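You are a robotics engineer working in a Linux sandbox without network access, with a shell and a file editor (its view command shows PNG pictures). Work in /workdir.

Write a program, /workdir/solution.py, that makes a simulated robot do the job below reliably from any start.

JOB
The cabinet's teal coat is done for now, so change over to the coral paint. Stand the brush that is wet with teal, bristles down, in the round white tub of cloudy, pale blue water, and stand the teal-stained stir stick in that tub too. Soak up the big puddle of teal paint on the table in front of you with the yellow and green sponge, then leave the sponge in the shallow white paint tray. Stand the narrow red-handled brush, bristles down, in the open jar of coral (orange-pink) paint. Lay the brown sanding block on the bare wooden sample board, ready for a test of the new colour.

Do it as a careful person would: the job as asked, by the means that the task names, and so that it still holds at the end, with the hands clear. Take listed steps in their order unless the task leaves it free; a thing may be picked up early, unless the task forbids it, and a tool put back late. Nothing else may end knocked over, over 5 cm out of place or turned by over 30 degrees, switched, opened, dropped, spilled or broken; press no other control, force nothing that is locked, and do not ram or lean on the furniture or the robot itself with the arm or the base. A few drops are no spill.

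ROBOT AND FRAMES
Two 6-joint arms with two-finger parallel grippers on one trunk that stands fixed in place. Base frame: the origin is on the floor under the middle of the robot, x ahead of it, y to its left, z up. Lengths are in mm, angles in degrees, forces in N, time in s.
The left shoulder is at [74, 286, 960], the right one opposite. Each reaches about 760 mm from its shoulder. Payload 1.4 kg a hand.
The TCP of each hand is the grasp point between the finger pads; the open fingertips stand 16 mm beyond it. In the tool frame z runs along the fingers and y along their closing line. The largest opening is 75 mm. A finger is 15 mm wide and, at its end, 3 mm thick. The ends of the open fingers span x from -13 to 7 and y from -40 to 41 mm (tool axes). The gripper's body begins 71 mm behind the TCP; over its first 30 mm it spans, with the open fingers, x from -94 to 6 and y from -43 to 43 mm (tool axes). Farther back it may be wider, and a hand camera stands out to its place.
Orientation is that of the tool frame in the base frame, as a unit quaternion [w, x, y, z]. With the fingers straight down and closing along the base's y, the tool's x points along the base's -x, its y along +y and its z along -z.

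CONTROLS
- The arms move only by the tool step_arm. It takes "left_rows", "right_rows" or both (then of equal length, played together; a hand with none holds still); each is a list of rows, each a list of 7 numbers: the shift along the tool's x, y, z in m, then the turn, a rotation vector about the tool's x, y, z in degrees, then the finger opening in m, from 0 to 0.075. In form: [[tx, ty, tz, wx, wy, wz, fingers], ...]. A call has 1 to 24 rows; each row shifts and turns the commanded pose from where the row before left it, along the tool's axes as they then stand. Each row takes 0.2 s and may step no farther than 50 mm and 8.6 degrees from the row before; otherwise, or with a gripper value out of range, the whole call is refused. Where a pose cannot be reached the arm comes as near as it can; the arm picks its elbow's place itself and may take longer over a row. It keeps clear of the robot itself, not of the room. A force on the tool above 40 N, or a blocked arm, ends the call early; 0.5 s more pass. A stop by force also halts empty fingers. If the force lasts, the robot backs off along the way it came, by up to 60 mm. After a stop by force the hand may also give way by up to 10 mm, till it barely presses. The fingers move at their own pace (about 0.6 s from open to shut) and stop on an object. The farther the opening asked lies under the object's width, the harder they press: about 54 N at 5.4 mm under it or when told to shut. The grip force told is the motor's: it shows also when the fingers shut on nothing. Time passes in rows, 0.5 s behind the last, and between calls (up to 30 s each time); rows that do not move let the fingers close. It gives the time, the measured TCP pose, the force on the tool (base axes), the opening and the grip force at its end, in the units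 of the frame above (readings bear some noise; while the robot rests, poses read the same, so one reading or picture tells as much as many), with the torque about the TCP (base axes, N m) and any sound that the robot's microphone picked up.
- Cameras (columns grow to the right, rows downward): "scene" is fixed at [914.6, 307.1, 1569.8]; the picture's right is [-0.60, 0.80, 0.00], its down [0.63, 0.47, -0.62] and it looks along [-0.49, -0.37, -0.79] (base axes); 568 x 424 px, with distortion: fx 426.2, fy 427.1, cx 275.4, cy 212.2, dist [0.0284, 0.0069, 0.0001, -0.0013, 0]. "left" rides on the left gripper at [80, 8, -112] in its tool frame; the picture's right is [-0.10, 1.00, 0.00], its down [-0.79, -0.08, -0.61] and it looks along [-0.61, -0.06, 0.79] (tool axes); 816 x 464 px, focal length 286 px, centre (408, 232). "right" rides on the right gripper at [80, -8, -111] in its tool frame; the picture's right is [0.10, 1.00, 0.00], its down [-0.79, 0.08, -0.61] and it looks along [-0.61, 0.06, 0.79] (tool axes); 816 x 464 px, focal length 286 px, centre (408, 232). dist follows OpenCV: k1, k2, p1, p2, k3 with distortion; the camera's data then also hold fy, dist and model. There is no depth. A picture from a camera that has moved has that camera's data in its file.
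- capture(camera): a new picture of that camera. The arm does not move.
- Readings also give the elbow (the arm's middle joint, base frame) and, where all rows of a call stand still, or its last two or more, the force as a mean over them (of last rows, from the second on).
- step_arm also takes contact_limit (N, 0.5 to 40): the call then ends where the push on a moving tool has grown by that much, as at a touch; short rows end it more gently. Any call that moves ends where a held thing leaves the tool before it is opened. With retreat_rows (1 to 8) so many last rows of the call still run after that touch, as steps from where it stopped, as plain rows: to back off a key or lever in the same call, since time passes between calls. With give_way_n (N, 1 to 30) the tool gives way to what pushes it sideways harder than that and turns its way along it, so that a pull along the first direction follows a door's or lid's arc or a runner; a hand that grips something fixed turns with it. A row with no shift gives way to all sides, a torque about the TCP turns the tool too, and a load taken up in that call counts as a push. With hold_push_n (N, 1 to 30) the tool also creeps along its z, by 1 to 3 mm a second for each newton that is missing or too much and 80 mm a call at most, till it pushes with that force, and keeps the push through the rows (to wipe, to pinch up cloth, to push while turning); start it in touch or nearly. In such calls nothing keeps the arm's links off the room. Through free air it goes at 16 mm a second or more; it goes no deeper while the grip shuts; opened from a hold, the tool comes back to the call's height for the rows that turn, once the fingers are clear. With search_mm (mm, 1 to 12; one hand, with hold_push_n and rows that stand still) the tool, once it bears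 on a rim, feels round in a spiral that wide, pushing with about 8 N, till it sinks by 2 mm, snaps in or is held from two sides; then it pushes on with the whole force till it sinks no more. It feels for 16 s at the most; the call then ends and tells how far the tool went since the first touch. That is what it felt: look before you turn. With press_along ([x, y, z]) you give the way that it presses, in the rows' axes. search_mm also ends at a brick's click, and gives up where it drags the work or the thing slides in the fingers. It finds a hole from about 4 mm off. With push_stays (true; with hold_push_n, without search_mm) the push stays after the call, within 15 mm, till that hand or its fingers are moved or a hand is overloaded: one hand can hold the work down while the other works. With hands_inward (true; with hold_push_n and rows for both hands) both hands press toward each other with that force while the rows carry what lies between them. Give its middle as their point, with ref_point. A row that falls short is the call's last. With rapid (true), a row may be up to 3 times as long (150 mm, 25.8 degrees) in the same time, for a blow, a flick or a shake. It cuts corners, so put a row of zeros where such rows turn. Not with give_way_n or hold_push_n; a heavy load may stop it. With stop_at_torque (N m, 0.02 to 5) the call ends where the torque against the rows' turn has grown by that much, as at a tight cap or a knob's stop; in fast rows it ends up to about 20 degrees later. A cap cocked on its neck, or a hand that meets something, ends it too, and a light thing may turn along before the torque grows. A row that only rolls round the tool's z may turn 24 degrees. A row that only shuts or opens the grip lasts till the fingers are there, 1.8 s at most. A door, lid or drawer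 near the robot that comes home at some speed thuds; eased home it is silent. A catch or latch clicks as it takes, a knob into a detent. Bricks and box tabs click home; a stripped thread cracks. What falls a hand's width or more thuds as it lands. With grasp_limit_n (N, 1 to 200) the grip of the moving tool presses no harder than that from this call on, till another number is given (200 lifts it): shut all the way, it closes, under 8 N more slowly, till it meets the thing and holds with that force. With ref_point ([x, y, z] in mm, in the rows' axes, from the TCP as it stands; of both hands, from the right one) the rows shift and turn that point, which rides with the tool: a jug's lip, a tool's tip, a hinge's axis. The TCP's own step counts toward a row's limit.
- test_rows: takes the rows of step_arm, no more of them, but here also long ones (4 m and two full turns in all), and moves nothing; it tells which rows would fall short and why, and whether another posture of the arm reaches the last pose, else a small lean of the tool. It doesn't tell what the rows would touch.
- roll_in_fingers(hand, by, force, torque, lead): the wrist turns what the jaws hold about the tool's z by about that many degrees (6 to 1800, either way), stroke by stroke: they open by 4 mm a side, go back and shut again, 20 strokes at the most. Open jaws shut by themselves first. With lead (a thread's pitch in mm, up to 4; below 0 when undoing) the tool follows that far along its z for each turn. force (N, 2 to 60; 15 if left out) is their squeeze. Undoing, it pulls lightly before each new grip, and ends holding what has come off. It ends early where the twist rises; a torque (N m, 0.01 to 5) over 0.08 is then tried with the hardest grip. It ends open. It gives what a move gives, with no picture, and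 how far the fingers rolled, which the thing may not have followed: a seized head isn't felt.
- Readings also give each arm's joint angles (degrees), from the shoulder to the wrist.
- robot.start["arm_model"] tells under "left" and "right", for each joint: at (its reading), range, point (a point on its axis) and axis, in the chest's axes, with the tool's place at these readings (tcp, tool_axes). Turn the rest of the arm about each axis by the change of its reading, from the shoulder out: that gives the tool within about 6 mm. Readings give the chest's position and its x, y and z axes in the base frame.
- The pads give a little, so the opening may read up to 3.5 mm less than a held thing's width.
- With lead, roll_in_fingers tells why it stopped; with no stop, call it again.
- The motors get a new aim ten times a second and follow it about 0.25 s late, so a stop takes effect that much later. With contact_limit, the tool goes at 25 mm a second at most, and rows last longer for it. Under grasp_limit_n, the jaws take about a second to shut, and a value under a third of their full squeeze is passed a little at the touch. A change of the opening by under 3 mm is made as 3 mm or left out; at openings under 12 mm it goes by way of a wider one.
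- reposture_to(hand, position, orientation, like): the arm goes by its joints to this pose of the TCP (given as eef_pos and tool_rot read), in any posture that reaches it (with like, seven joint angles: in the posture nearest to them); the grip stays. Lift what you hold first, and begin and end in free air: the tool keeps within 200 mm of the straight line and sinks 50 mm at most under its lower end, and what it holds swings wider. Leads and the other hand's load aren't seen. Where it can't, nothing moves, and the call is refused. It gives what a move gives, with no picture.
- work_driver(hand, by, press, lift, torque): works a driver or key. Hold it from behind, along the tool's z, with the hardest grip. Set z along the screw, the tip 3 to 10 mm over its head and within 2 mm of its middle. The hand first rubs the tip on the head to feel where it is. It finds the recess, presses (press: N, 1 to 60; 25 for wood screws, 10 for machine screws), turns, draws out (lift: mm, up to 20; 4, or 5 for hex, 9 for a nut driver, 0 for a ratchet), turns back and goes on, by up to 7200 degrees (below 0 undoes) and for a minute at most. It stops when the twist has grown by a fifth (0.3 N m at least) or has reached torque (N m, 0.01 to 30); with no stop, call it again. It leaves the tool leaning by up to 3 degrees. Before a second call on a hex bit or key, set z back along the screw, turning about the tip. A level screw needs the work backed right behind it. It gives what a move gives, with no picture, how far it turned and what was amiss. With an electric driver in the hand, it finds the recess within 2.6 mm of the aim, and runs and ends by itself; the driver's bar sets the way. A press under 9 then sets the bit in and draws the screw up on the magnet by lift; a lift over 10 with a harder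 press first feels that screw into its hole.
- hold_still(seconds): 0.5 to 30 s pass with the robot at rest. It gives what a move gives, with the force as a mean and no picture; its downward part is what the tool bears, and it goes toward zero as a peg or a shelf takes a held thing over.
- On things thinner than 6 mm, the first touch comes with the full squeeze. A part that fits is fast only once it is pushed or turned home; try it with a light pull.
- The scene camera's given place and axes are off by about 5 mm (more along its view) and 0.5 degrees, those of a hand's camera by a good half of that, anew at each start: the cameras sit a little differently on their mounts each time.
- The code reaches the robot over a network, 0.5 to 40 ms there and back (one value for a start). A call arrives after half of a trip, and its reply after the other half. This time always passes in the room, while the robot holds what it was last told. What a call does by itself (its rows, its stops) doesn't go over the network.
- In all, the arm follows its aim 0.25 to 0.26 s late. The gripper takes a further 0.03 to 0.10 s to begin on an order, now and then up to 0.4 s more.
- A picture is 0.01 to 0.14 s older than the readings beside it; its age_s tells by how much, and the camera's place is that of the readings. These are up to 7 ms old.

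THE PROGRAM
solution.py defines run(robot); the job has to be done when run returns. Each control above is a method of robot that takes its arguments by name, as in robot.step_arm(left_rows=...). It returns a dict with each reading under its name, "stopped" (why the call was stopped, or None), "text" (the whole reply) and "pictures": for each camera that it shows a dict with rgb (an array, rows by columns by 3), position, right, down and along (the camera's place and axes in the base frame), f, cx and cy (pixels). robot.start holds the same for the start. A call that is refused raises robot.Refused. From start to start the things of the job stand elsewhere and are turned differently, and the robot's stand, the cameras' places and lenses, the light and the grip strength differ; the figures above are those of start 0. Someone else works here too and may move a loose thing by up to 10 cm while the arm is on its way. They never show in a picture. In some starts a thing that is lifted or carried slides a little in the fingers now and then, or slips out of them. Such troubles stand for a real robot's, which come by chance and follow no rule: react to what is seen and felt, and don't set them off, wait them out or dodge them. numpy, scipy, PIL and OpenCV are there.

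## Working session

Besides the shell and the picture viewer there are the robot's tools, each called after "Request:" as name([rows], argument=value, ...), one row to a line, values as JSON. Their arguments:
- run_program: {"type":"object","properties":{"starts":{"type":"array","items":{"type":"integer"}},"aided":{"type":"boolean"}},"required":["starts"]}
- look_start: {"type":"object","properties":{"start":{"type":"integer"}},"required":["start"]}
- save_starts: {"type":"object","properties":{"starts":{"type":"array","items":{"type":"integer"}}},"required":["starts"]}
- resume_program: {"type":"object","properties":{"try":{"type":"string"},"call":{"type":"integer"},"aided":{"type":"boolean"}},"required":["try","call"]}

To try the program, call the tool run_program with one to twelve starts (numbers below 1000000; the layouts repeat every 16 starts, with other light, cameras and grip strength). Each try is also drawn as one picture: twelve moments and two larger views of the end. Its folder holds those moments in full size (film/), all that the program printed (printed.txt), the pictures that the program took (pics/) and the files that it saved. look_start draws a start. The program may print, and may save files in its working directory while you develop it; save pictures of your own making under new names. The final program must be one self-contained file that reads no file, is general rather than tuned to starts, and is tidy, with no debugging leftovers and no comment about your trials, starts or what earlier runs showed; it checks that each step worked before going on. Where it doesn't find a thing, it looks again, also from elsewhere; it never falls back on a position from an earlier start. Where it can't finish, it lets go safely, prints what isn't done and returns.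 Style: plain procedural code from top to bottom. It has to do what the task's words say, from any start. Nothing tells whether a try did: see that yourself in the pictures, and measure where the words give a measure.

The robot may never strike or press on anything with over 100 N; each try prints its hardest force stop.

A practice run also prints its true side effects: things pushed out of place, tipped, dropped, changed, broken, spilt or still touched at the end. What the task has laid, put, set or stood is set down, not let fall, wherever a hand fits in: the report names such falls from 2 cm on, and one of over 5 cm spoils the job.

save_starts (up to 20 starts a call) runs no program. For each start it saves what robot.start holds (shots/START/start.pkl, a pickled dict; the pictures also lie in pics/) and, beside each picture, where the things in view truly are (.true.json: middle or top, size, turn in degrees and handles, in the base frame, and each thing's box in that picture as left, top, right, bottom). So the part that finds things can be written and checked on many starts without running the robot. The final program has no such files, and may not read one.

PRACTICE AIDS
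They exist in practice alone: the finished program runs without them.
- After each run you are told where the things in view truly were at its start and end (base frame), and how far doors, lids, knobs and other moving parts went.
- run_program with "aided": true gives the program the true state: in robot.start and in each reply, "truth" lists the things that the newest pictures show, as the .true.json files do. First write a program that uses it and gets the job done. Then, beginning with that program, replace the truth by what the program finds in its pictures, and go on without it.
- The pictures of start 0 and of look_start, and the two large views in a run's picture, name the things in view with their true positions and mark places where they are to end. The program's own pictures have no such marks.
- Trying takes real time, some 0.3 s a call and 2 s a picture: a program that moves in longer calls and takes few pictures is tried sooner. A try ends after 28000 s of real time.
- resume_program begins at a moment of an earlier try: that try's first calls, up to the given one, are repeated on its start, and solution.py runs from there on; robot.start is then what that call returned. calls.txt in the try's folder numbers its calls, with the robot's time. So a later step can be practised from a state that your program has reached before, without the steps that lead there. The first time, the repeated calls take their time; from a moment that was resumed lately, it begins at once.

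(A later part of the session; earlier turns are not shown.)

```bash
cd /workdir && cat src/d_world.py
```

```text
# ---------------------------------------------------------------- the running estimate

PARTS = {"scene": [8, 8, 8, 0.5, 0.5, 0.5], **{name: [0] * 6 for name in THINGS}}
for _hand in SIDE:
    PARTS[_hand, "offsets"] = [1.0, 2.0, 1.5, 2.5, 2.0, 2.5]
    PARTS[_hand, "play"] = [0.15, 0.2, 0.25, 0.3, 0.3, 0.3]
    PARTS[_hand, "sag"] = [0.7, 0.7, 0.7]
    PARTS[_hand, "mount"] = [0.8, 0.8, 0.8, 0.35, 0.35, 0.35]
ENDS = np.cumsum([len(deviations) for deviations in PARTS.values()])
SLOT = {part: np.arange(end - len(PARTS[part]), end) for part, end in zip(PARTS, ENDS)}
# how loosely a thing's pose is known at first, along its own axes
FLAT = np.array([12.0, 12.0, 0.0, 0.0, 0.0, 8.0])
STANDING = np.array([2.5, 4.0, 3.0, 20.0, 2.5, 4.0])
IN_HAND = np.array([5.0, 0.7, 3.0, 2.0, 4.0, 1.5])
# the outline of one wide open finger in the tool frame, as the hand's camera sees it
FINGER = np.array([[-30, 37.5, -22], [-14.5, 37.5, 0.5], [-7.5, 37.5, 9], [-1, 37.5, 13], [3.5, 37.8, 13],
                   [3.6, 40.3, 16], [4, 42.2, 11], [4, 43.2, 5.5], [4, 45.7, -7], [4, 51, -21], [4, 57, -35]])


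def new_world(robot):
    start = robot.start
    world = {"robot": robot, "reply": start, "random": np.random.default_rng(1), "mean": np.zeros(ENDS[-1]),
             "spread": np.diag(np.concatenate(list(PARTS.values())) ** 2.0), "anchor": {}, "where": {},
             "scene": given_camera(start["pictures"]["scene"]), "puddle": np.zeros((0, 3)), "soaked": False}
    for hand in SIDE:
        mount = chain(inverse(read_pose(start, hand)), given_camera(start["pictures"][hand]))
        world[hand] = {"aim": read_pose(start, hand), "grip": 75.0, "lead": np.zeros(6),
                       "mount": mount_from_fingers(start["pictures"][hand], mount)}
    return world


def mount_from_fingers(picture, mount):
    """The camera's pose on the hand, shifted until the open fingers appear where they should."""
    view = prepare(picture, given_camera(picture), True)
    points, normals = [], []
    for side in (1, -1):
        line = np.vstack([np.linspace(a, b, int(np.linalg.norm(b - a) / 2) + 2) for a, b in zip(FINGER, FINGER[1:])])
        line = line * [1, side, 1]
        pixels = project(view, mount, line)
        points.append(line)
        normals.append(unit(np.gradient(pixels, axis=0)[:, ::-1]) * [side, -side])
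    points, normals = np.vstack(points), np.vstack(normals)
    bright = np.minimum(view["levels"][..., 0] + np.hypot(view["levels"][..., 1], view["levels"][..., 2]), 0.7)
    shift = np.zeros(3)
    for step, gap in ((2.0, 3.5), (0.7, 2.0), (0.25, 1.5)):
        trials = shift + step * np.array(list(itertools.product(range(-4, 5), repeat=3)))
        pixels = project(view, mount, points - trials[:, None])
        contrast = (sample(bright, pixels + gap * normals) - sample(bright, pixels - gap * normals)).mean(1)
        shift = trials[(contrast - 0.0004 * (trials**2).sum(1)).argmax()]
    return shifted(mount, shift)


def fade(world, part, keep, deviations):
    """Keeps only a share of what is known about one part, and adds new doubt."""
    slot = SLOT[part]
    world["mean"][slot] *= keep
    world["spread"][slot, :] *= keep
    world["spread"][:, slot] *= keep
    world["spread"][slot, slot] += np.square(deviations)


def looseness(name, where):
    return (IN_HAND if where in SIDE else STANDING if where in ROUND else FLAT) * [1, 1, 1, 1, 1, name not in ROUND]


def note(world, name, where, pose):
    """Notes a thing at this pose: on the table, in or on another thing, or in a hand (in its tool frame)."""
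    world["where"][name], world["anchor"][name] = where, pose
    fade(world, name, 0.0, looseness(name, where))


def forget(world, name):
    world["where"].pop(name, None)


def held_by(world, hand):
    return next((name for name, where in world["where"].items() if where == hand), None)


def joint_errors(hand, q, state):
    """How far the joints truly are from their readings q."""
    points, _ = arm_links(hand, q)
    out = (points - points[0]) @ heading(q[0])
    levers = [(out[1] + 2 * out[3]) / 1000 - 0.9, (out[3] - out[1]) / 250 - 1.0, (out[4] - out[2]) / 200 - 0.4]
    return state[SLOT[hand, "offsets"]] + state[SLOT[hand, "play"]] + np.r_[0, state[SLOT[hand, "sag"]] * levers, 0, 0]


def true_joints(world, hand, state=None):
    q = joints_for(hand, read_pose(world["reply"], hand))
    return q + joint_errors(hand, q, world["mean"] if state is None else state)


def true_tool(world, hand, state=None):
    return forward(hand, true_joints(world, hand, state))


def camera_pose(world, source, state):
    if source == "scene":
        return nudged(world["scene"], state[SLOT["scene"]])
    return nudged(chain(true_tool(world, source, state), world[source]["mount"]), state[SLOT[source, "mount"]])


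def slots_of(*owners):
    return np.concatenate([SLOT[part] for part in PARTS if part in owners or part[0] in owners])


def anchored(world, name, state=None):
    """A thing's pose on the table, or in the hand that holds it."""
    return nudged(world["anchor"][name], (world["mean"] if state is None else state)[SLOT[name]])


def pose_of(world, name, state=None):
    pose, where = anchored(world, name, state), world["where"][name]
    return chain(true_tool(world, where, state), pose) if where in SIDE else pose


def all_poses(world, state=None):
    return {name: pose_of(world, name, state) for name in world["where"]}


def rough_alignment(world, view, source, names):
    """A state, drawn from the estimate's spread, at which the things' colours fall where they should."""
    mean, slots = world["mean"], slots_of(source)
    camera, inner, outer, colours = camera_pose(world, source, mean), [], [], []
    for name in names:
        pose = pose_of(world, name)
        points, normals, tints = (a[::2] for a in silhouette(name, pose, camera))
        inner.append(carry(pose, points - min(SIZE[name][1] / 3.5, 8) * normals))
        outer.append(carry(pose, points + 8 * normals))
        colours.append(tints)
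    points, colours = np.array([np.vstack(inner), np.vstack(outer)]), np.concatenate(colours)
    pixels = project(view, camera, points)
    slope = np.array([project(view, camera_pose(world, source, mean + 0.01 * (np.arange(len(mean)) == k)), points)
                      - pixels for k in slots]) / 0.01
    near = (np.abs(pixels - view["centre"]).max(0) < view["centre"] + 40).all(1)
    prior = world["spread"][np.ix_(slots, slots)]
    centre, spread, stiffness = np.zeros(len(slots)), 1.5 * prior, np.linalg.inv(prior)
    for blur in (4.0, 3.0, 2.0, 1.5):
        draws = centre + world["random"].normal(size=(1200, len(slots))) @ np.linalg.cholesky(spread).T
        score = -0.15 * ((draws @ stiffness) * draws).sum(1)
        for colour in sorted(set(colours[near]) & set(PALETTE)):
            pick = near & (colours == colour)
            values = sample(cv2.GaussianBlur(view[colour], (0, 0), blur),
                            pixels[:, pick] + np.tensordot(draws, slope[:, :, pick], 1))
            score += np.maximum(values[:, 0] - values[:, 1], 0).sum(1)
        best = draws[np.argsort(-score)[:40]]
        centre, spread = best.mean(0), 1.3 * np.cov(best.T) + 0.002 * prior
    return mean + world["spread"][:, slots] @ stiffness @ centre


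# ---------------------------------------------------------------- looking

WORK_AREA = (230, 880, -560, 500)


def view_of(world, source, picture):
    """The prepared picture, with the arms blanked out."""
    camera = camera_pose(world, source, world["mean"])
    view = prepare(picture, camera, source != "scene")
    for hand in set(SIDE) - {source}:
        balls = arm_balls(hand, true_joints(world, hand), world["reply"][hand + "_opening"])
        depths = (balls[:, :3] - camera[0]) @ camera[1][:, 2]
        for pixel, radius, depth in zip(project(view, camera, balls[:, :3]), balls[:, 3], depths):
            if depth > 60:
                cv2.circle(view["open"], tuple(pixel.astype(int).tolist()), int(radius * view["focal"][0] / depth), 0, -1)
    return view


def standing_trials(world, camera, name, vessel, others):
    """Random poses of a long thing that stands in the vessel and leans on its rim; brushes lean right across."""
    floor_radius, rim_radius, floor = VESSEL[vessel]
    tip_side, rim_side, out, rise, spin = world["random"].random((5, 12000 if name == STICK else 30000))
    tips = floor_radius * np.sqrt(out)[:, None] * heading(360 * tip_side) + np.outer(floor + 20 * rise**2, Z)
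    ways = unit((rim_radius - 6) * heading(360 * rim_side) + SIZE[vessel][2] * Z - tips)
    tips = tips + others[vessel][0]
    leans = np.degrees(np.arccos(ways[:, 2]))
    keep = ~hidden(tips + 180 * ways, camera, others, name) if name == STICK else (leans > 39) & (leans < 52)
    return leaning(name, tips[keep], np.c_[bearing(ways.T), leans, 180 * spin][keep])


def slid_trials(world, name, pose):
    """Random poses of a held thing that has slid or swung between the fingers."""
    along, down, swing = world["random"].normal(size=(3, 4000)) * [[14], [6], [16]]
    pivot = inverse(anchored(world, name))[0]
    R = Rotation.from_rotvec(np.outer(np.radians(swing), Y)).as_matrix()
    return carry(pose, pivot - R @ (pivot + np.outer(along, X) + np.outer(down, Z))), pose[1] @ R


def search(world, view, camera, poses, name):
    """Searches for a thing round its noted place, or all over the table if it has none. Gives its pose, or None."""
    where, others = world["where"].get(name), {other: pose for other, pose in poses.items() if other != name}
    if where is None:
        suspects = lying_suspects(view, camera, name, WORK_AREA, 0.0)
    elif where in SIDE:
        suspects = likeliest(view, camera, name, slid_trials(world, name, poses[name]), TABLE)
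    elif where in ROUND and where in others:
        trials = standing_trials(world, camera, name, where, others)
        suspects = likeliest(view, camera, name, trials, TABLE + SIZE[where][2])
    else:
        region = np.repeat(poses[name][0][:2], 2) + [-135, 135, -135, 135]
        suspects = lying_suspects(view, camera, name, region, poses[name][0][2] - TABLE)
    best, best_pose = 0.95, None
    for score, pose in suspects:
        agree, visible, pose = fit_alone(view, camera, name, pose, others, 0.8 * looseness(name, where))
        axis = carry(pose, np.outer(np.linspace(-0.3, 0.3, 7) * SIZE[name][0], X) + 2 * Z)
        overlap = np.mean(np.any([distance_to(other, at, axis) < 1 for other, at in others.items()] or [False], 0))
        enough = visible > (0.15 if where in ROUND else 0.3)
        if score > 0.3 and agree > 0.45 and enough and score + agree - overlap > best:
            best, best_pose = score + agree - overlap, pose
    return best_pose


def look(world, source, wanted=(), picture=None):
    """Updates the estimate from one picture. Gives the names of the things that it shows at their noted places.

    It searches for wanted things that it doesn't show there, and for others that plainly aren't there."""
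    if picture is None:
        picture = world["robot"].capture(camera=source)["pictures"][source]
    view, where = view_of(world, source, picture), world["where"]

    def arrange(state):
        return camera_pose(world, source, state), all_poses(world, state)

    def fitted(names, start, reaches):
        free = [k for k in slots_of(source, *names, *set(SIDE) & {where[name] for name in names})
                if world["spread"][k, k]]
        return fit(view, arrange, names, world["mean"], world["spread"], free, reaches, start)

    def graded(state, least_agreement, least_visible):
        camera, poses = arrange(state)
        grades = world["grades"] = {name: agreement(view, camera, name, poses) for name in poses}
        return [name for name in poses if grades[name][0] >= least_agreement and grades[name][1] > least_visible]

    flat = [name for name in where if where[name] not in (*SIDE, *ROUND)]
    state = rough_alignment(world, view, source, flat) if flat else world["mean"].copy()
    names = graded(state, 0, 0.1)
    if names:
        state = fitted(names, state, (6, 4, 3, 2))[0]
    fair, good, plain = graded(state, 0.45, 0.15), graded(state, 0.62, 0.15), graded(state, 0, 0.3)
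    for name in THINGS:
        if (name in wanted or name in plain) and name not in (fair if name in flat else good):
            pose = search(world, view, *arrange(state), name)
            if pose is not None:
                if where.get(name) in SIDE:
                    pose = chain(inverse(true_tool(world, where[name], state)), pose)
                note(world, name, where.get(name, TOP), pose)
                state[SLOT[name]] = 0
    names = graded(state, 0.35, 0.1)
    if names:
        world["mean"], world["spread"] = fitted(names, state, (3, 2))
    world["view"] = view
    return set(graded(world["mean"], 0.45, 0.15))
```

```bash
cd /workdir && cat src/e_plan.py
```

```text
# ---------------------------------------------------------------- clearance

# balls (x, y, z, radius) that fill the hand; a finger's y counts from its inner face
FINGER_BALLS = np.array([[1, 1.5, 13.5, 2.5], [-6, 2, 7, 3], [1, 3, 3, 3.5], [-14, 4, -4, 4.5], [0, 4, -9, 5],
                         [-24, 6, -20, 6.5], [-2, 6, -22, 7], [-38, 8, -38, 9], [-4, 9, -38, 10],
                         [-82, 8, -62, 9], [-58, 8, -58, 10], [-30, 8, -58, 10], [3, 8, -58, 12], [4, 21, -55, 9]])
BODY_BALLS = np.array([[-76, -25, -89, 21], [-76, 25, -89, 21], [-12, -25, -89, 21], [-12, 25, -89, 21],
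                       [-44, 0, -120, 45], [-44, 0, -178, 45], [10, 0, -125, 20], [45, 0, -125, 20],
                       [88, -6, -120, 23], [88, 6, -120, 23]])
TIPS, BODY = np.r_[0:4, 14:18], slice(2 * len(FINGER_BALLS), None)
MAP_X, MAP_Y = np.arange(150, 950, 5.0), np.arange(-650, 650, 5.0)


def arm_balls(hand, q, opening):
    """Balls that fill the fingers, the hand and the arm, in the base frame."""
    points, R = arm_links(hand, q)
    finger = FINGER_BALLS + [0, opening / 2, 0, 0]
    local = np.vstack([finger, finger * [1, -1, 1, 1], BODY_BALLS])
    motor = points[3] + turn(Z, q[0]) @ turn(Y, q[1:4].sum()) @ [-5, 0, 62]
    arm = np.vstack([np.linspace(points[0], points[1], 5)[2:], np.linspace(points[1], points[2], 6)[1:], motor])
    return np.vstack([np.c_[carry((points[4], R), local[:, :3]), local[:, 3]], np.c_[arm, np.full(len(arm), 45)]])


def thing_balls(name, pose):
    """Balls along a long thing, or round the edges of a squat one."""
    length, width, height = SIZE[name]
    radius = min(height / 2, 6)
    if name in LONG:
        along = np.linspace(radius - length / 2, length / 2 - radius, 14)
        aside = np.where(along > 0, width, min(width, 24)) / 2 - radius
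        local = np.vstack([np.c_[along, side * aside, np.full(14, height / 2)] for side in (1, -1)])
    else:
        local = np.array(list(itertools.product(np.linspace(6 - length / 2, length / 2 - 6, 5),
                                                np.linspace(6 - width / 2, width / 2 - 6, 4), (6, height - 6))))
    return np.c_[carry(pose, local), np.full(len(local), radius)]


def swept(balls, shifts):
    """The balls along a way that goes through these shifts and ends where they are."""
    stops = np.vstack([shifts, np.zeros(3)])
    stops = np.vstack([stops, (stops[1:] + stops[:-1]) / 2])
    return (balls + np.c_[stops, np.zeros(len(stops))][:, None]).reshape(-1, 4)


def gap(balls, poses):
    """The least distance of the balls from the things and from the robot's trunk."""
    points, radii = balls[:, :3], balls[:, 3]
    trunk = np.hypot(np.maximum(points[:, 0] - 125, 0), np.maximum(points[:, 2] - 960, 0))
    return (np.min([trunk] + [distance_to(name, pose, points) for name, pose in poses.items()], 0) - radii).min()


def table_gap(balls):
    return (balls[:, 2] - balls[:, 3]).min() - TABLE


def clutter_gap(world, balls):
    """The least distance of the balls from whatever else is on the table."""
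    pixels = (balls[None, :, :2] - [MAP_X[0], MAP_Y[0]]) / 5
    aside = sample(world["clutter"], np.clip(pixels, 0, [len(MAP_X) - 1, len(MAP_Y) - 1]))[0]
    return (np.hypot(aside, np.maximum(balls[:, 2] - TABLE - 55, 0)) - balls[:, 3]).min()


def obstacles(world, *besides):
    return {name: pose_of(world, name) for name, where in world["where"].items()
            if name not in besides and where not in SIDE}


def joint_cost(world, hand, tool):
    """Grows as the pose nears the joints' limits; infinite beyond them."""
    q = joints_for(hand, tool)
    q = q - joint_errors(hand, q, world["mean"])
    margins = np.minimum(q - JOINT_LOW, JOINT_HIGH - q)
    return 3 * np.exp(-margins / 5).sum() if margins.min() > 1 else np.inf


def room_cost(world, hand, tool, opening, poses, shifts):
    """Grows as the arm, coming by way of these shifts, nears anything; infinite where it would touch."""
    balls = arm_balls(hand, joints_for(hand, tool), opening)
    body = swept(balls[BODY], shifts)
    fine = min(gap(swept(balls, shifts), poses), table_gap(np.delete(balls, TIPS, 0)) + 4)
    wide = min(gap(body, poses), table_gap(body))
    if fine < 0.5 or wide < 4:
        return np.inf
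    return 5 * np.exp(-fine / 4) + 5 * np.exp(-wide / 10) + 2 * np.exp(-max(clutter_gap(world, body), 0) / 10)


def cheapest(options, further_cost):
    """The cheapest of the options (cost so far, item), as (cost, item); further costs are worked out as needed."""
    best = (np.inf, None)
    for cost, item in sorted(options, key=lambda option: option[0]):
        if cost >= best[0]:
            break
        best = min(best, (cost + further_cost(item), item), key=lambda option: option[0])
    return best


# ---------------------------------------------------------------- grasps and goals

STEPS = {WET: TUB, STICK: TUB, SPONGE: TRAY, NARROW: JAR, BLOCK: BOARD}
GRIP_WIDTH = {WET: 25, STICK: 18, NARROW: 16, SPONGE: 60, BLOCK: 62}
SQUEEZE = {WET: 200, STICK: 200, NARROW: 200, SPONGE: 8, BLOCK: 200}
# costs, and places of the tip on the vessel's floor from the far wall (-1) to the wall that it leans to (1):
# brushes slide until they lean right across, and the stick goes in beside the brush
FOOTINGS = {WET: ((0, -1), (1.2, -0.5), (3, 0)), STICK: ((0, 0.75), (0.3, 0.55)), NARROW: ((0, -1), (2.5, -0.6))}


def tool_turn(facing, pitch):
    return turn(Z, facing) @ turn(Y, pitch) @ TOOL_AXES


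def release_opening(name):
    return min(GRIP_WIDTH[name] + 24.0, 75.0)


def grasps(name):
    """Ways to hold a thing, as (cost, pose of the tool in the thing's frame)."""
    if name in LONG:
        usual = {WET: -50, STICK: -55, NARROW: -35}[name]
        ways = [(abs(pitch - 95) / 25 + (facing == 0) + abs(shift) / 15, facing, pitch, 0, usual + shift)
                for facing in (180, 0) for pitch in (50, 62, 75, 90, 102, 112) for shift in (0, 15, -15, -28)]
    else:
        ends = (0, 12, 24, -12) if name == SPONGE else (0, 18, 34, -18)
        ways = [(abs(pitch - 90) / 45 + abs(end) / 30 + abs(roll) / 4, facing, pitch, roll, -end * heading(facing)[0])
                for facing in (0, 180) for pitch in (105, 90, 75, 62, 52, 46, 41) for end in ends
                for roll in (0, 9, -9, 16, -16)]
    found = []
    for cost, facing, pitch, roll, along in ways:
        R = turn(X, roll) @ tool_turn(facing, pitch)
        tip = (FINGER_BALLS[:4, :3] @ R[2] - FINGER_BALLS[:4, 3]).min() - GRIP_WIDTH[name] / 2 * abs(R[2, 1])
        height = (0 if name in LONG else 7 - abs(roll) / 4) - tip
        found.append((cost, (np.array([along, (height - SIZE[name][2] / 2) * R[2, 1] / -R[1, 1], height]), R)))
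    return found


def squared(grasp):
    """The grasp once the fingers have turned the thing square to their faces."""
    closing = grasp[1][:, 1] * np.sign(grasp[1][1, 1])
    return grasp[0] * [1, 0, 1], turn(X, -bearing(closing[1:])) @ grasp[1]


def approach(world, name, goal, target):
    """Shifts from the goal to where the thing waits above it, and to where it is just short of touching."""
    if target not in ROUND:
        return np.outer([50, 20], Z)
    out = (tip_of(name, goal) - pose_of(world, target)[0]) * [1, 1, 0]
    entry = out * (0.15 if name == STICK else -1) + (SIZE[target][2] - 6) * Z
    return np.array([entry + 30 * Z, entry])


def crowding(world, name, goal):
    """How much a standing thing's handle will be in the arms' way during the later steps."""
    later = list(STEPS)[list(STEPS).index(name) + 1:]
    places = [pose_of(world, other)[0] for other in {*later, *map(STEPS.get, later)} - {STEPS[name]}
              if other in world["where"]]
    if SPONGE in later and len(world["puddle"]):
        places.append(world["puddle"].mean(0))
    end, cost = carry(goal, -SIZE[name][0] / 2 * X), 0.0
    for place in places:
        lane = place + np.outer((0, 70, 140), unit(arm_base("left" if place[1] > 0 else "right") - place))
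        cost += 4 * np.exp(-np.linalg.norm((lane - end)[:, :2], axis=1).min() / 50)
    return cost


def stand_goals(world, name, vessel):
    """Poses of a long thing on the vessel's floor, leaning to its rim, as (cost, pose)."""
    (floor_radius, rim_radius, floor), middle = VESSEL[vessel], pose_of(world, vessel)[0]
    _, width, height = SIZE[name]
    others, found = obstacles(world, name, vessel), []
    for (cost, footing), toward in itertools.product(FOOTINGS[name], range(0, 360, 15)):
        for spin in range(0, 180, 30):
            across, along = np.abs(turn(Z, spin)[:2, :2]) @ [width / 2, height / 2]
            out = footing * (np.sqrt(floor_radius**2 - across**2) - 0.8 * along - 3)
            way = np.array([SIZE[vessel][2] - floor - 0.5 * along, rim_radius - 3 - out])
            lean = bearing(way) - np.degrees(np.arcsin(min(along, 12) / np.linalg.norm(way)))
            tip = middle + out * heading(toward) + (floor + along * np.sin(np.radians(lean))) * Z
            goal = leaning(name, tip, (toward, lean, spin))
            if spin == 0:
                in_the_way = crowding(world, name, goal)
            room = gap(swept(thing_balls(name, goal), approach(world, name, goal, vessel)), others)
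            total = cost + in_the_way + 0.8 * np.sin(np.radians(spin)) + 6 * np.exp(-room / 4)
            if room > 0:
                found += [(total, goal), (total, leaning(name, tip, (toward, lean, spin + 180)))]
    return found


def lay_goals(world, name, support):
    """Poses of a squat thing flat on the support and within its edges, as (cost, pose)."""
    base, (length, width, _) = pose_of(world, support), SIZE[name]
    room = np.array(SIZE[support][:2]) / 2 - (14 if support == TRAY else 0)
    height = 3.0 if support == TRAY else SIZE[support][2]
    found = []
    for yaw, x, y in itertools.product(range(0, 360, 10), (-30, -15, 0, 15, 30), (-10, 0, 10)):
        R = turn(Z, yaw)
        over = (np.abs([x, y]) + np.abs(R[:2, :2]) @ [length / 2, width / 2] - room).max()
        if over < (0 if support == TRAY else 18):
            cost = np.hypot(x, y) / 40 + np.exp(over / 10)
            found.append((cost, chain(base, (np.array([x, y, height]), R))))
    return found


def goals_for(world, name):
    return (stand_goals if name in LONG else lay_goals)(world, name, STEPS[name])


def best_goal(world, hand, name, grasp, goals, target):
    """The goal that is easiest to reach with this grasp, as (cost, pose of the thing)."""
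    poses = obstacles(world, name)

    def further_cost(goal):
        tool = chain(goal, grasp)
        cost = joint_cost(world, hand, tool)
        if cost < np.inf:
            shifts = approach(world, name, goal, target)
            cost += 0.3 * joint_cost(world, hand, shifted(tool, shifts[0]))
        return cost if cost == np.inf else cost + room_cost(world, hand, tool, release_opening(name), poses, shifts)

    return cheapest(goals, further_cost)


def best_entry(world, hand, name, tool, poses):
    """The best opening with which to come down round a thing, as (cost, opening)."""
    cost = joint_cost(world, hand, tool)
    if cost < np.inf:
        cost += 0.3 * joint_cost(world, hand, shifted(tool, 70 * Z))
    spare = ((0, 26), (0.7, 18), (1.8, 12)) if name in LONG else ((0, 15),)
    options = [(cost + extra, min(GRIP_WIDTH[name] + more, 75.0)) for extra, more in spare]
    return cheapest(options, lambda opening: room_cost(world, hand, tool, opening, poses, np.outer([90, 30], Z)))


def best_way(world, name, goals, target, besides=()):
    """The best hand and grasp to take a thing from where it lies to one of the goals, as (cost, (hand, grasp))."""
    pose, poses = pose_of(world, name), obstacles(world, name, *besides)
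    least = min((cost for cost, _ in goals), default=np.inf)
    options = [(least + cost + best_entry(world, hand, name, chain(pose, grasp), poses)[0], (hand, grasp))
               for hand in SIDE for cost, grasp in grasps(name)]
    return cheapest(options, lambda way: best_goal(world, way[0], name, squared(way[1]), goals, target)[0] - least)


def spare_goals(world, name):
    """Free places on the table, as (cost, pose); the cost tells how hard the thing's own step is from there."""
    goals = goals_for(world, name) if STEPS[name] in world["where"] else []
    ways = [(cost + min(best_goal(world, hand, name, grasp, goals, STEPS[name])[0], 20), hand, grasp)
            for hand in SIDE for cost, grasp in grasps(name) if cost < 0.85]
    poses, (low, high), here, found = obstacles(world, name), world["area"], pose_of(world, name)[0], []
    for place in itertools.product(np.arange(low[0] + 20, 620, 30), np.arange(low[1], high[1], 40), range(0, 360, 30)):
        goal = lying(place)
        balls = thing_balls(name, goal)
        paint = np.linalg.norm(world["puddle"][::9, None, :2] - balls[:, :2], axis=2).min(initial=999)
        room = min(gap(balls, poses), clutter_gap(world, balls), paint)
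        if room > 22 and (balls[:, :2] > low - [15, 60]).all():
            onward = min(cost + joint_cost(world, hand, chain(goal, grasp)) for cost, hand, grasp in ways)
            found.append((onward + 6 * np.exp(-room / 20) + np.linalg.norm(goal[0] - here) / 300, goal))
    return sorted(found, key=lambda option: option[0])[:150]


def plan(world, name):
    """What to move next for this thing's step, as (thing, target, goals, (hand, grasp)).

    That is the thing itself to its target, or else a neighbour out of the way or the thing to a handier place."""
    goals = goals_for(world, name)
    cost, way = best_way(world, name, goals, STEPS[name])
    options = [(cost, (name, STEPS[name], goals, way))]
    if cost > 7:
        balls = thing_balls(name, pose_of(world, name))
        for other, pose in obstacles(world, name).items():
            if other in STEPS and world["where"][other] == TOP and gap(balls, {other: pose}) < 45:
                freed = best_way(world, name, goals, STEPS[name], [other])[0] + 2
                if freed < cost:
                    places = spare_goals(world, other)
                    effort, way = best_way(world, other, places, TOP)
                    options.append((freed + max(effort - 10, 0), (other, TOP, places, way)))
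    if min(cost for cost, _ in options) > 9:
        places = spare_goals(world, name)
        effort, way = best_way(world, name, places, TOP)
        options.append((effort + 2, (name, TOP, places, way)))
    return cheapest(options, lambda _: 0)[1]
```

```bash
cd /workdir && cat src/f_motion.py src/g_task.py
```

```text
# ---------------------------------------------------------------- moving

# how far each joint trails its command while it turns
FRICTION = np.array([0.2, 0.7, 0.55, 0.42, 0.4, 0.3])


class Setback(Exception):
    """Something didn't go as planned, and the step has to be taken up anew."""


def play(world, hand, poses, **options):
    """Commands the poses, as the arm reads them."""
    arm, rows = world[hand], []
    for pose in poses:
        start, count = arm["aim"], int(max(apart(arm["aim"], pose) / (49, 8.4))) + 1
        for k in range(count):
            step = between(start, pose, (k + 1) / count)
            shift, R = chain(inverse(arm["aim"]), step)
            rows.append(np.r_[shift / 1000, turn_vector(R), arm["grip"] / 1000].tolist())
            arm["aim"] = step
    for first in range(0, len(rows), 24):
        reply = world["reply"] = world["robot"].step_arm(**{hand + "_rows": rows[first:first + 24]}, **options)
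        name, trouble = held_by(world, hand), reply["stopped"]
        if name and (reply[hand + "_opening"] < 0.45 * GRIP_WIDTH[name] or "left the tool" in (trouble or "")):
            forget(world, name)
            trouble = f"the {name} slipped out of the fingers"
        if trouble or "out of reach" in reply["text"]:
            arm["aim"], arm["lead"] = read_pose(reply, hand), np.zeros(6)
            raise Setback(trouble or "a pose was out of reach")


def command_for(world, hand, q):
    wanted = q - joint_errors(hand, q, world["mean"]) + world[hand]["lead"]
    return forward(hand, np.clip(wanted, JOINT_LOW + 0.8, JOINT_HIGH - 0.8))


def follow(world, hand, path):
    """Goes through these true joint angles, leading each joint by its friction."""
    arm, q, poses = world[hand], true_joints(world, hand), []
    keep = np.exp(-np.abs(path[-1] - q).max() / 40)
    fade(world, (hand, "play"), keep, np.sqrt(1 - keep**2) * np.array(PARTS[hand, "play"]))
    for before, after in zip([q, *path], path):
        arm["lead"] = np.clip(arm["lead"] + 4 * (after - before), -FRICTION, FRICTION)
        poses.append(command_for(world, hand, after))
    play(world, hand, poses)


def within_limits(world, hand, tool):
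    q = joints_for(hand, tool)
    errors = joint_errors(hand, q, world["mean"])
    return np.clip(q, JOINT_LOW + errors, JOINT_HIGH + errors)


def eased(count):
    """Shares of a way that begin and end gently."""
    shares = np.linspace(0, 1, count + 1)[1:]
    return 0.35 * shares + 0.65 * (1 - np.cos(np.pi * shares)) / 2


def line(world, hand, *stops, step=12.0):
    """Moves the tool straight to each of these poses in turn."""
    path = []
    for start, end in zip([true_tool(world, hand), *stops], stops):
        count = int(max(apart(start, end) / (step, 4))) + 2
        path += [within_limits(world, hand, between(start, end, share)) for share in eased(count)]
    follow(world, hand, path)


def settle(world, hand, tool, tries=3):
    """Corrects the command until the tool rests at the pose. Gives the distance that is left."""
    arm, q = world[hand], within_limits(world, hand, tool)
    for _ in range(tries):
        if (apart(true_tool(world, hand), tool) < (1.5, 0.8)).all():
            break
        error = q - true_joints(world, hand)
        lead = np.where(arm["lead"] * error > 0, arm["lead"] + 0.8 * error,
                        np.clip(arm["lead"] + 3 * error, -FRICTION, FRICTION))
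        arm["lead"] = np.clip(lead, -FRICTION - 1.2, FRICTION + 1.2)
        play(world, hand, [command_for(world, hand, q)])
    return apart(true_tool(world, hand), tool)[0]


def set_grip(world, hand, opening, **options):
    world[hand]["grip"] = opening
    play(world, hand, [world[hand]["aim"]] * 2, **options)
    return world["reply"][hand + "_opening"]


def joint_path(hand, stops):
    """Rows of joint angles from the first of the stops through the others."""
    rows = [max(*apart(forward(hand, a), forward(hand, b)) / (28, 5.5), np.abs(b - a).max() / 6) + 1e-3
            for a, b in zip(stops, stops[1:])]
    way = np.r_[0, np.cumsum(rows)]
    return np.array([np.interp(eased(int(way[-1]) + 2) * way[-1], way, joint) for joint in np.transpose(stops)]).T


def travel(world, hand, tool):
    """Goes to the pose by the way that keeps best clear of everything, and a load over the table."""
    name, poses = held_by(world, hand), obstacles(world)
    start, opening = true_tool(world, hand), max(world["reply"][hand + "_opening"], world[hand]["grip"])
    other = next(side for side in SIDE if side != hand)
    neighbour = arm_balls(other, true_joints(world, other), 75)[BODY]

    def risk(path):
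        gaps = []
        for q in path[1:-1]:
            balls = arm_balls(hand, q, opening)
            if name:
                load = chain(forward(hand, q), anchored(world, name))
                balls = np.vstack([balls, thing_balls(name, load)])
                gaps.append(50 + 0.3 * (load[0][:2] - world["area"][0] + [0, 60]).min())
            spans = np.linalg.norm(balls[:, None, :3] - neighbour[:, :3], axis=2) - balls[:, 3:] - neighbour[:, 3]
            gaps.append(min(gap(balls, poses), table_gap(balls), spans.min() - 20, clutter_gap(world, balls) + 15))
        return 12 * np.exp(-np.clip(gaps, -60, None) / 12).sum()

    def raised(pose, up, back):
        return within_limits(world, hand, shifted(pose, up * Z + back * unit((arm_base(hand) - pose[0]) * [1, 1, 0])))

    detours = [(0, 0), (60, 0), (130, 0), (200, 0), (60, 110), (180, 110)]
    paths = [joint_path(hand, [true_joints(world, hand), raised(start, *first), raised(tool, *last), raised(tool, 0, 0)])
             for first in detours for last in detours]
    follow(world, hand, list(cheapest([(0.1 * len(path), path) for path in paths], risk)[1]))


def park(world, hand):
    """Takes an empty hand out of the way, to where its camera overlooks the table."""
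    tool = np.array([230.0, 470.0 * SIDE[hand], 1000.0]), tool_turn(30 * SIDE[hand], 80)
    if not held_by(world, hand) and apart(true_tool(world, hand), tool)[0] > 40:
        travel(world, hand, tool)
    if not held_by(world, hand) and world[hand]["grip"] < 75:
        set_grip(world, hand, 75.0)


def overlook(world, hand, point):
    """Takes the hand to where its camera sees the point beside the fingers, from a new side."""
    here, poses, options = true_tool(world, hand), obstacles(world), []
    for facing, pitch, aside in itertools.product(range(0, 360, 20), (95, 75, 55), (115, -115)):
        R = tool_turn(facing, pitch)
        tool = point - R @ [20, aside, 170], R
        if (tool[0][:2] > world["area"][0] - [0, 60]).all() or not held_by(world, hand):
            cost = apart(here, tool)[1] / 60 + 6 * (apart(here, tool)[0] < 80) + joint_cost(world, hand, tool)
            options.append((cost + 6 * hidden(point[None], chain(tool, world[hand]["mount"]), poses, None)[0], tool))

    def further_cost(tool):
        hanging = np.array([[*tool[0], 55.0]])
        return room_cost(world, hand, tool, 75, poses, [0 * Z]) + 6 * np.exp(-gap(hanging, poses) / 15)

    tool = cheapest(options, further_cost)[1]
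    if tool:
        travel(world, hand, tool)


def withdraw(world):
    """After a setback, lifts the hands clear and sets the arms' commands to where the arms are."""
    robot = world["robot"]
    for hand in SIDE:
        if apart(true_tool(world, hand), (arm_base(hand) + [170, 170 * SIDE[hand], 40], np.eye(3)))[0] < 40:
            continue
        try:
            tool = true_tool(world, hand)
            if not held_by(world, hand) and world[hand]["grip"] == 0:
                set_grip(world, hand, min(world["reply"][hand + "_opening"] + 20, 75.0))
            line(world, hand, shifted(tool, np.clip(TABLE + 260 - tool[0][2], 20, 90) * Z))
            position, R = read_pose(world["reply"], hand)
            world["reply"] = robot.reposture_to(
                hand=hand, position=position.tolist(), like=list(world["reply"][hand + "_joint angles"]),
                orientation=np.roll(Rotation.from_matrix(R).as_quat(), 1).tolist())
            world[hand].update(aim=(position, R), lead=np.zeros(6))
        except (Setback, robot.Refused) as reason:
            print(f"the {hand} hand didn't get clear: {reason}")
# ---------------------------------------------------------------- finding the things

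def unknown(world):
    return [name for name in THINGS if name not in world["where"]]


def covered(world, camera, points, margin):
    """Which points of the table are under, beside or behind one of the known things."""
    poses = all_poses(world)
    near = [distance_to(name, pose, points) < margin for name, pose in poses.items()]
    near += [np.linalg.norm(points - pose[0], axis=1) < SIZE[name][0] / 2 for name, pose in poses.items()
             if name in (*ROUND, TRAY)]
    return np.any(near, 0) | hidden(points, camera, poses, None)


def map_clutter(world):
    """From the last scene picture, notes how far each spot of the table is from anything but the things of the job."""
    view, camera = world["view"], camera_pose(world, "scene", world["mean"])
    grid = table_grid(MAP_X, MAP_Y, 12)
    pixels = project(view, camera, grid)
    light = sample(view["levels"], pixels)[..., 0]
    odd = (light > 0) & ((sample(view["grey"], pixels) < 0.3) | (light < 0.5)) & (grid[..., 0] > 400)
    odd &= (sample(view["teal"], pixels) < 0.2) & ~covered(world, camera, grid.reshape(-1, 3), 20).reshape(odd.shape)
    odd = cv2.morphologyEx(np.uint8(odd), cv2.MORPH_OPEN, np.ones((3, 3)))
    world["clutter"] = 5 * cv2.distanceTransform(1 - odd, cv2.DIST_L2, 5)


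def paint_in_view(world, source):
    """Points of the table, 2 mm apart, that are teal in the last picture."""
    view, camera = world["view"], camera_pose(world, source, world["mean"])
    grid = table_grid(np.arange(300, 720, 2.0), np.arange(-420, 300, 2.0))
    pixels = project(view, camera, grid)
    points = grid[(sample(view["teal"], pixels) > 0.5) & (sample(view["open"], pixels) > 0.9)]
    return points[~covered(world, camera, points, 9)]


def extend_puddle(world, source):
    """Adds what the last picture shows of the largest patch of paint to the puddle's outline."""
    points = np.vstack([world["puddle"], paint_in_view(world, source)])
    if len(points):
        crowd = (np.linalg.norm(points[::7, None] - points[::3], axis=2) < 35).sum(1)
        world["puddle"] = points[np.linalg.norm(points - points[::7][crowd.argmax()], axis=1) < 70]


def survey(world):
    """Finds the things, the puddle and the rest of what is on the table."""
    pictures = world["robot"].start["pictures"]
    for source in ("scene", *SIDE):
        look(world, source, unknown(world), pictures[source])
    look(world, "scene", unknown(world), pictures["scene"])
    map_clutter(world)
    extend_puddle(world, "scene")
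    places = np.array([pose[0][:2] for pose in all_poses(world).values()] + [(450, 0)])
    world["area"] = places.min(0), places.max(0)
    for hand in SIDE:
        park(world, hand)
    for source in (*SIDE, "scene"):
        look(world, source, unknown(world))
        extend_puddle(world, source)
    map_clutter(world)


def locate(world, name):
    """Looks for a thing from more and more places. True once a picture shows it."""
    if name in look(world, "scene", [name]):
        return True
    for hand in SIDE:
        park(world, hand)
    for source in ("scene", *SIDE):
        if name in look(world, source, [name]):
            return True
    spots = [np.array([520.0, y, TABLE]) for y in (-250, -50, 50, 280)]
    if name in world["where"]:
        spots = [middle_of(name, pose_of(world, name))] * 2
    for spot in spots:
        free = [hand for hand in SIDE if not held_by(world, hand)]
        hand = min(free, key=lambda side: np.linalg.norm(arm_base(side) - spot))
        park(world, next(side for side in SIDE if side != hand))
        overlook(world, hand, spot)
        if name in look(world, hand, [name]):
            return True
    return False


def find(world, name):
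    """Makes sure where a thing is; if it isn't near its noted place, it is sought all over the table."""
    if name in world["where"] and locate(world, name):
        return
    forget(world, name)
    if not locate(world, name):
        raise Setback(f"the {name} can't be found")


# ---------------------------------------------------------------- picking and placing

def take(world, hand, name, grasp):
    """Grips a lying thing and lifts it."""
    park(world, next(side for side in SIDE if side != hand))
    planned = pose_of(world, name)
    tool = chain(planned, grasp)
    up = unit(Z - tool[1][2, 1] * tool[1][:, 1])
    world[hand]["grip"] = 75.0
    travel(world, hand, shifted(tool, (SIZE[name][2] + 75) * up))
    for _ in range(2):
        fade(world, name, 1.0, FLAT / 5)
        if name not in look(world, hand, [name]):
            forget(world, name)
            raise Setback(f"the {name} isn't where it was")
        tool = chain(pose_of(world, name), grasp)
        opening = best_entry(world, hand, name, tool, obstacles(world, name))[1]
        if not opening or (apart(pose_of(world, name), planned) > (22, 8)).any():
            raise Setback(f"the {name} needs another grasp")
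        world[hand]["grip"] = opening
        above = shifted(tool, (SIZE[name][2] + 10) * up)
        line(world, hand, above)
    settle(world, hand, above)
    low = shifted(tool, -2.0 * (name in LONG) * Z)
    line(world, hand, low, step=6)
    if settle(world, hand, low, 2) > 9:
        raise Setback(f"the fingers didn't get down beside the {name}")
    width = set_grip(world, hand, 0.0, grasp_limit_n=SQUEEZE[name])
    if not 0.6 * GRIP_WIDTH[name] < width < GRIP_WIDTH[name] + 8:
        raise Setback(f"the fingers didn't close on the {name}")
    note(world, name, hand, inverse(squared(grasp)))
    line(world, hand, shifted(tool, 60 * Z))
    check_hold(world, hand)


def check_hold(world, hand, *wanted):
    """Sees how the thing lies in the fingers now. Gives the names of the things that were seen."""
    name = held_by(world, hand)
    fade(world, name, 1.0, IN_HAND / 2)
    seen = look(world, hand, [name]) | look(world, "scene", [name, *wanted])
    if not seen >= {name, *wanted}:
        seen |= look(world, next(side for side in SIDE if side != hand), [name, *wanted])
    return seen


def put(world, hand, target, goals):
    """Sets the held thing down at the best of the goals, and lets go."""
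    name = held_by(world, hand)
    hold = anchored(world, name)
    goal = best_goal(world, hand, name, inverse(hold), goals, target)[1]
    if goal is None:
        raise Setback(f"the {name} can't be set down as it is held")
    shifts, watched = approach(world, name, goal, target), [target] if target != TOP else []
    bases = [pose_of(world, other) for other in watched]
    tool = chain(goal, inverse(hold))
    travel(world, hand, shifted(tool, shifts[0]))
    for shift in (shifts[1], 8 * unit(shifts[1])):
        check_hold(world, hand, *watched)
        moves = [pose_of(world, other)[0] - base[0] for other, base in zip(watched, bases)]
        if any((apart(pose_of(world, other), base) > (18, 8)).any() for other, base in zip(watched, bases)):
            raise Setback(f"the {target} has moved")
        if (apart(anchored(world, name), hold) > (18, 7)).any():
            raise Setback(f"the {name} has slid in the fingers")
        tool = shifted(chain(goal, inverse(anchored(world, name))), sum(moves))
        line(world, hand, shifted(tool, shift))
        settle(world, hand, shifted(tool, shift), 2)
    line(world, hand, shifted(tool, -3 * Z), step=5)
    if apart(true_tool(world, hand), tool)[0] > 14:
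        raise Setback(f"the {name} didn't get down to its place")
    pose = shifted(goal, sum(moves))
    if name != STICK and target in ROUND:
        pose = leaning(name, tip_of(name, pose) + 5 * Z, (bearing(-pose[1][:, 0]), 45, 0))
    note(world, name, target, pose)
    set_grip(world, hand, release_opening(name))
    away = -60 * tool[1][:, 2] if target in ROUND else 60 * Z
    line(world, hand, shifted(tool, away))


def in_place(world, name):
    """Whether the thing, as last seen, stands in its vessel or lies on its support."""
    target = STEPS[name]
    if world["where"].get(name) != target or target not in world["where"]:
        return False
    pose = chain(inverse(pose_of(world, target)), pose_of(world, name))
    if target in ROUND:
        tip = tip_of(name, pose)
        return np.hypot(*tip[:2]) < SIZE[target][0] / 2 + 12 and tip[2] < SIZE[target][2] - 25
    return (np.abs(pose[0][:2]) < np.array(SIZE[target][:2]) / 2 - 28).all()


# ---------------------------------------------------------------- soaking up the puddle

def wiping_stops(world, hand, paint):
    """Tool poses that press the held sponge on the paint and then sweep it over all of it."""
    grasp, poses = inverse(anchored(world, SPONGE)), obstacles(world)

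    def stop_cost(goal):
        room = gap(thing_balls(SPONGE, goal), poses)
        return best_goal(world, hand, SPONGE, grasp, [(0, goal)], TOP)[0] + (5 * np.exp(-room / 4) if room > 2 else np.inf)

    options = []
    for yaw in range(0, 360, 15):
        frame = lying([0, 0, yaw])
        local = carry(inverse(frame), paint)[:, :2]
        middle = (local.min(0) + local.max(0)) / 2
        sweep = np.maximum(np.ptp(local, axis=0) / 2 - np.array(SIZE[SPONGE][:2]) / 2 + 14, 5)
        stops, total = [], 0
        for corner in ((0, 0), (1, 1), (-1, 1), (-1, -1), (1, -1)):
            places = [middle + sweep * corner + shift for shift in itertools.product((0, 8, -8, 18, -18), repeat=2)]
            cost, goal = cheapest([(np.linalg.norm(place - places[0]) / 6, (carry(frame, [*place, 0]), frame[1]))
                                   for place in places], stop_cost)
            stops += [chain(goal, grasp)] if goal else []
            total += min(cost, 15)
        options.append((total if stops else np.inf, stops))
    return cheapest(options, lambda _: 0)[1]


def soak(world, hand):
    """Presses the held sponge on the puddle and wipes, until no more than a trace is seen."""
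    if not len(world["puddle"]):
        raise Setback("the puddle can't be found")
    paint = world["puddle"]
    for turn_number in range(3):
        stops = wiping_stops(world, hand, paint)
        if not stops:
            raise Setback("the puddle is out of reach")
        travel(world, hand, shifted(stops[0], 40 * Z))
        hold = anchored(world, SPONGE)
        check_hold(world, hand)
        stops = [shifted(chain(chain(stop, hold), inverse(anchored(world, SPONGE))), -3 * Z) for stop in stops]
        line(world, hand, stops[0], step=6)
        world["reply"] = world["robot"].hold_still(seconds=2.5)
        line(world, hand, *stops[1:], stops[min(1, len(stops) - 1)], stops[0], step=5)
        line(world, hand, shifted(stops[0], 50 * Z))
        overlook(world, hand, world["puddle"].mean(0))
        left = []
        for source in (hand, "scene"):
            look(world, source)
            points = paint_in_view(world, source)
            left.append(points[np.linalg.norm(points - world["puddle"].mean(0), axis=1) < 95])
        paint = max(left, key=len)
        print("LEFT", [len(a) for a in left], len(world["puddle"]))
        if len(paint) < 12:
            world["soaked"] = True
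            return
    world["soaked"] = True


# ---------------------------------------------------------------- the job

def holder_of(world, name):
    return world["where"][name] if world["where"].get(name) in SIDE else None


def set_aside(world, hand):
    """Lays what the hand holds on a free part of the table."""
    put(world, hand, TOP, spare_goals(world, held_by(world, hand)))


def advance(world, name):
    """Does the next part of one thing's step."""
    target, hand = STEPS[name], holder_of(world, name)
    for side in SIDE:
        if side != hand and held_by(world, side):
            set_aside(world, side)
    if not hand:
        find(world, name)
        find(world, target)
        move = plan(world, name)
        if not move:
            raise Setback(f"no way was found to take the {name} to the {target}")
        thing, destination, goals, (hand, grasp) = move
        take(world, hand, thing, grasp)
        if destination == TOP:
            put(world, hand, TOP, goals)
            return
    if name == SPONGE and not world["soaked"]:
        soak(world, hand)
    if target not in world["where"]:
        find(world, target)
    goals = goals_for(world, name)
    if best_goal(world, hand, name, inverse(anchored(world, name)), goals, target)[1] is None:
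        set_aside(world, hand)
        return
    put(world, hand, target, goals)
    park(world, hand)
    look(world, hand, [name])
    find(world, name)


def run(robot):
    world = new_world(robot)
    survey(world)
    for name in STEPS:
        for _ in range(8):
            if in_place(world, name):
                break
            try:
                advance(world, name)
            except Setback as reason:
                print(reason)
                withdraw(world)
    for hand in SIDE:
        park(world, hand)
    look(world, "scene")
    for name, target in STEPS.items():
        if not in_place(world, name):
            print(f"Not done: the {name} isn't at the {target}.")
```

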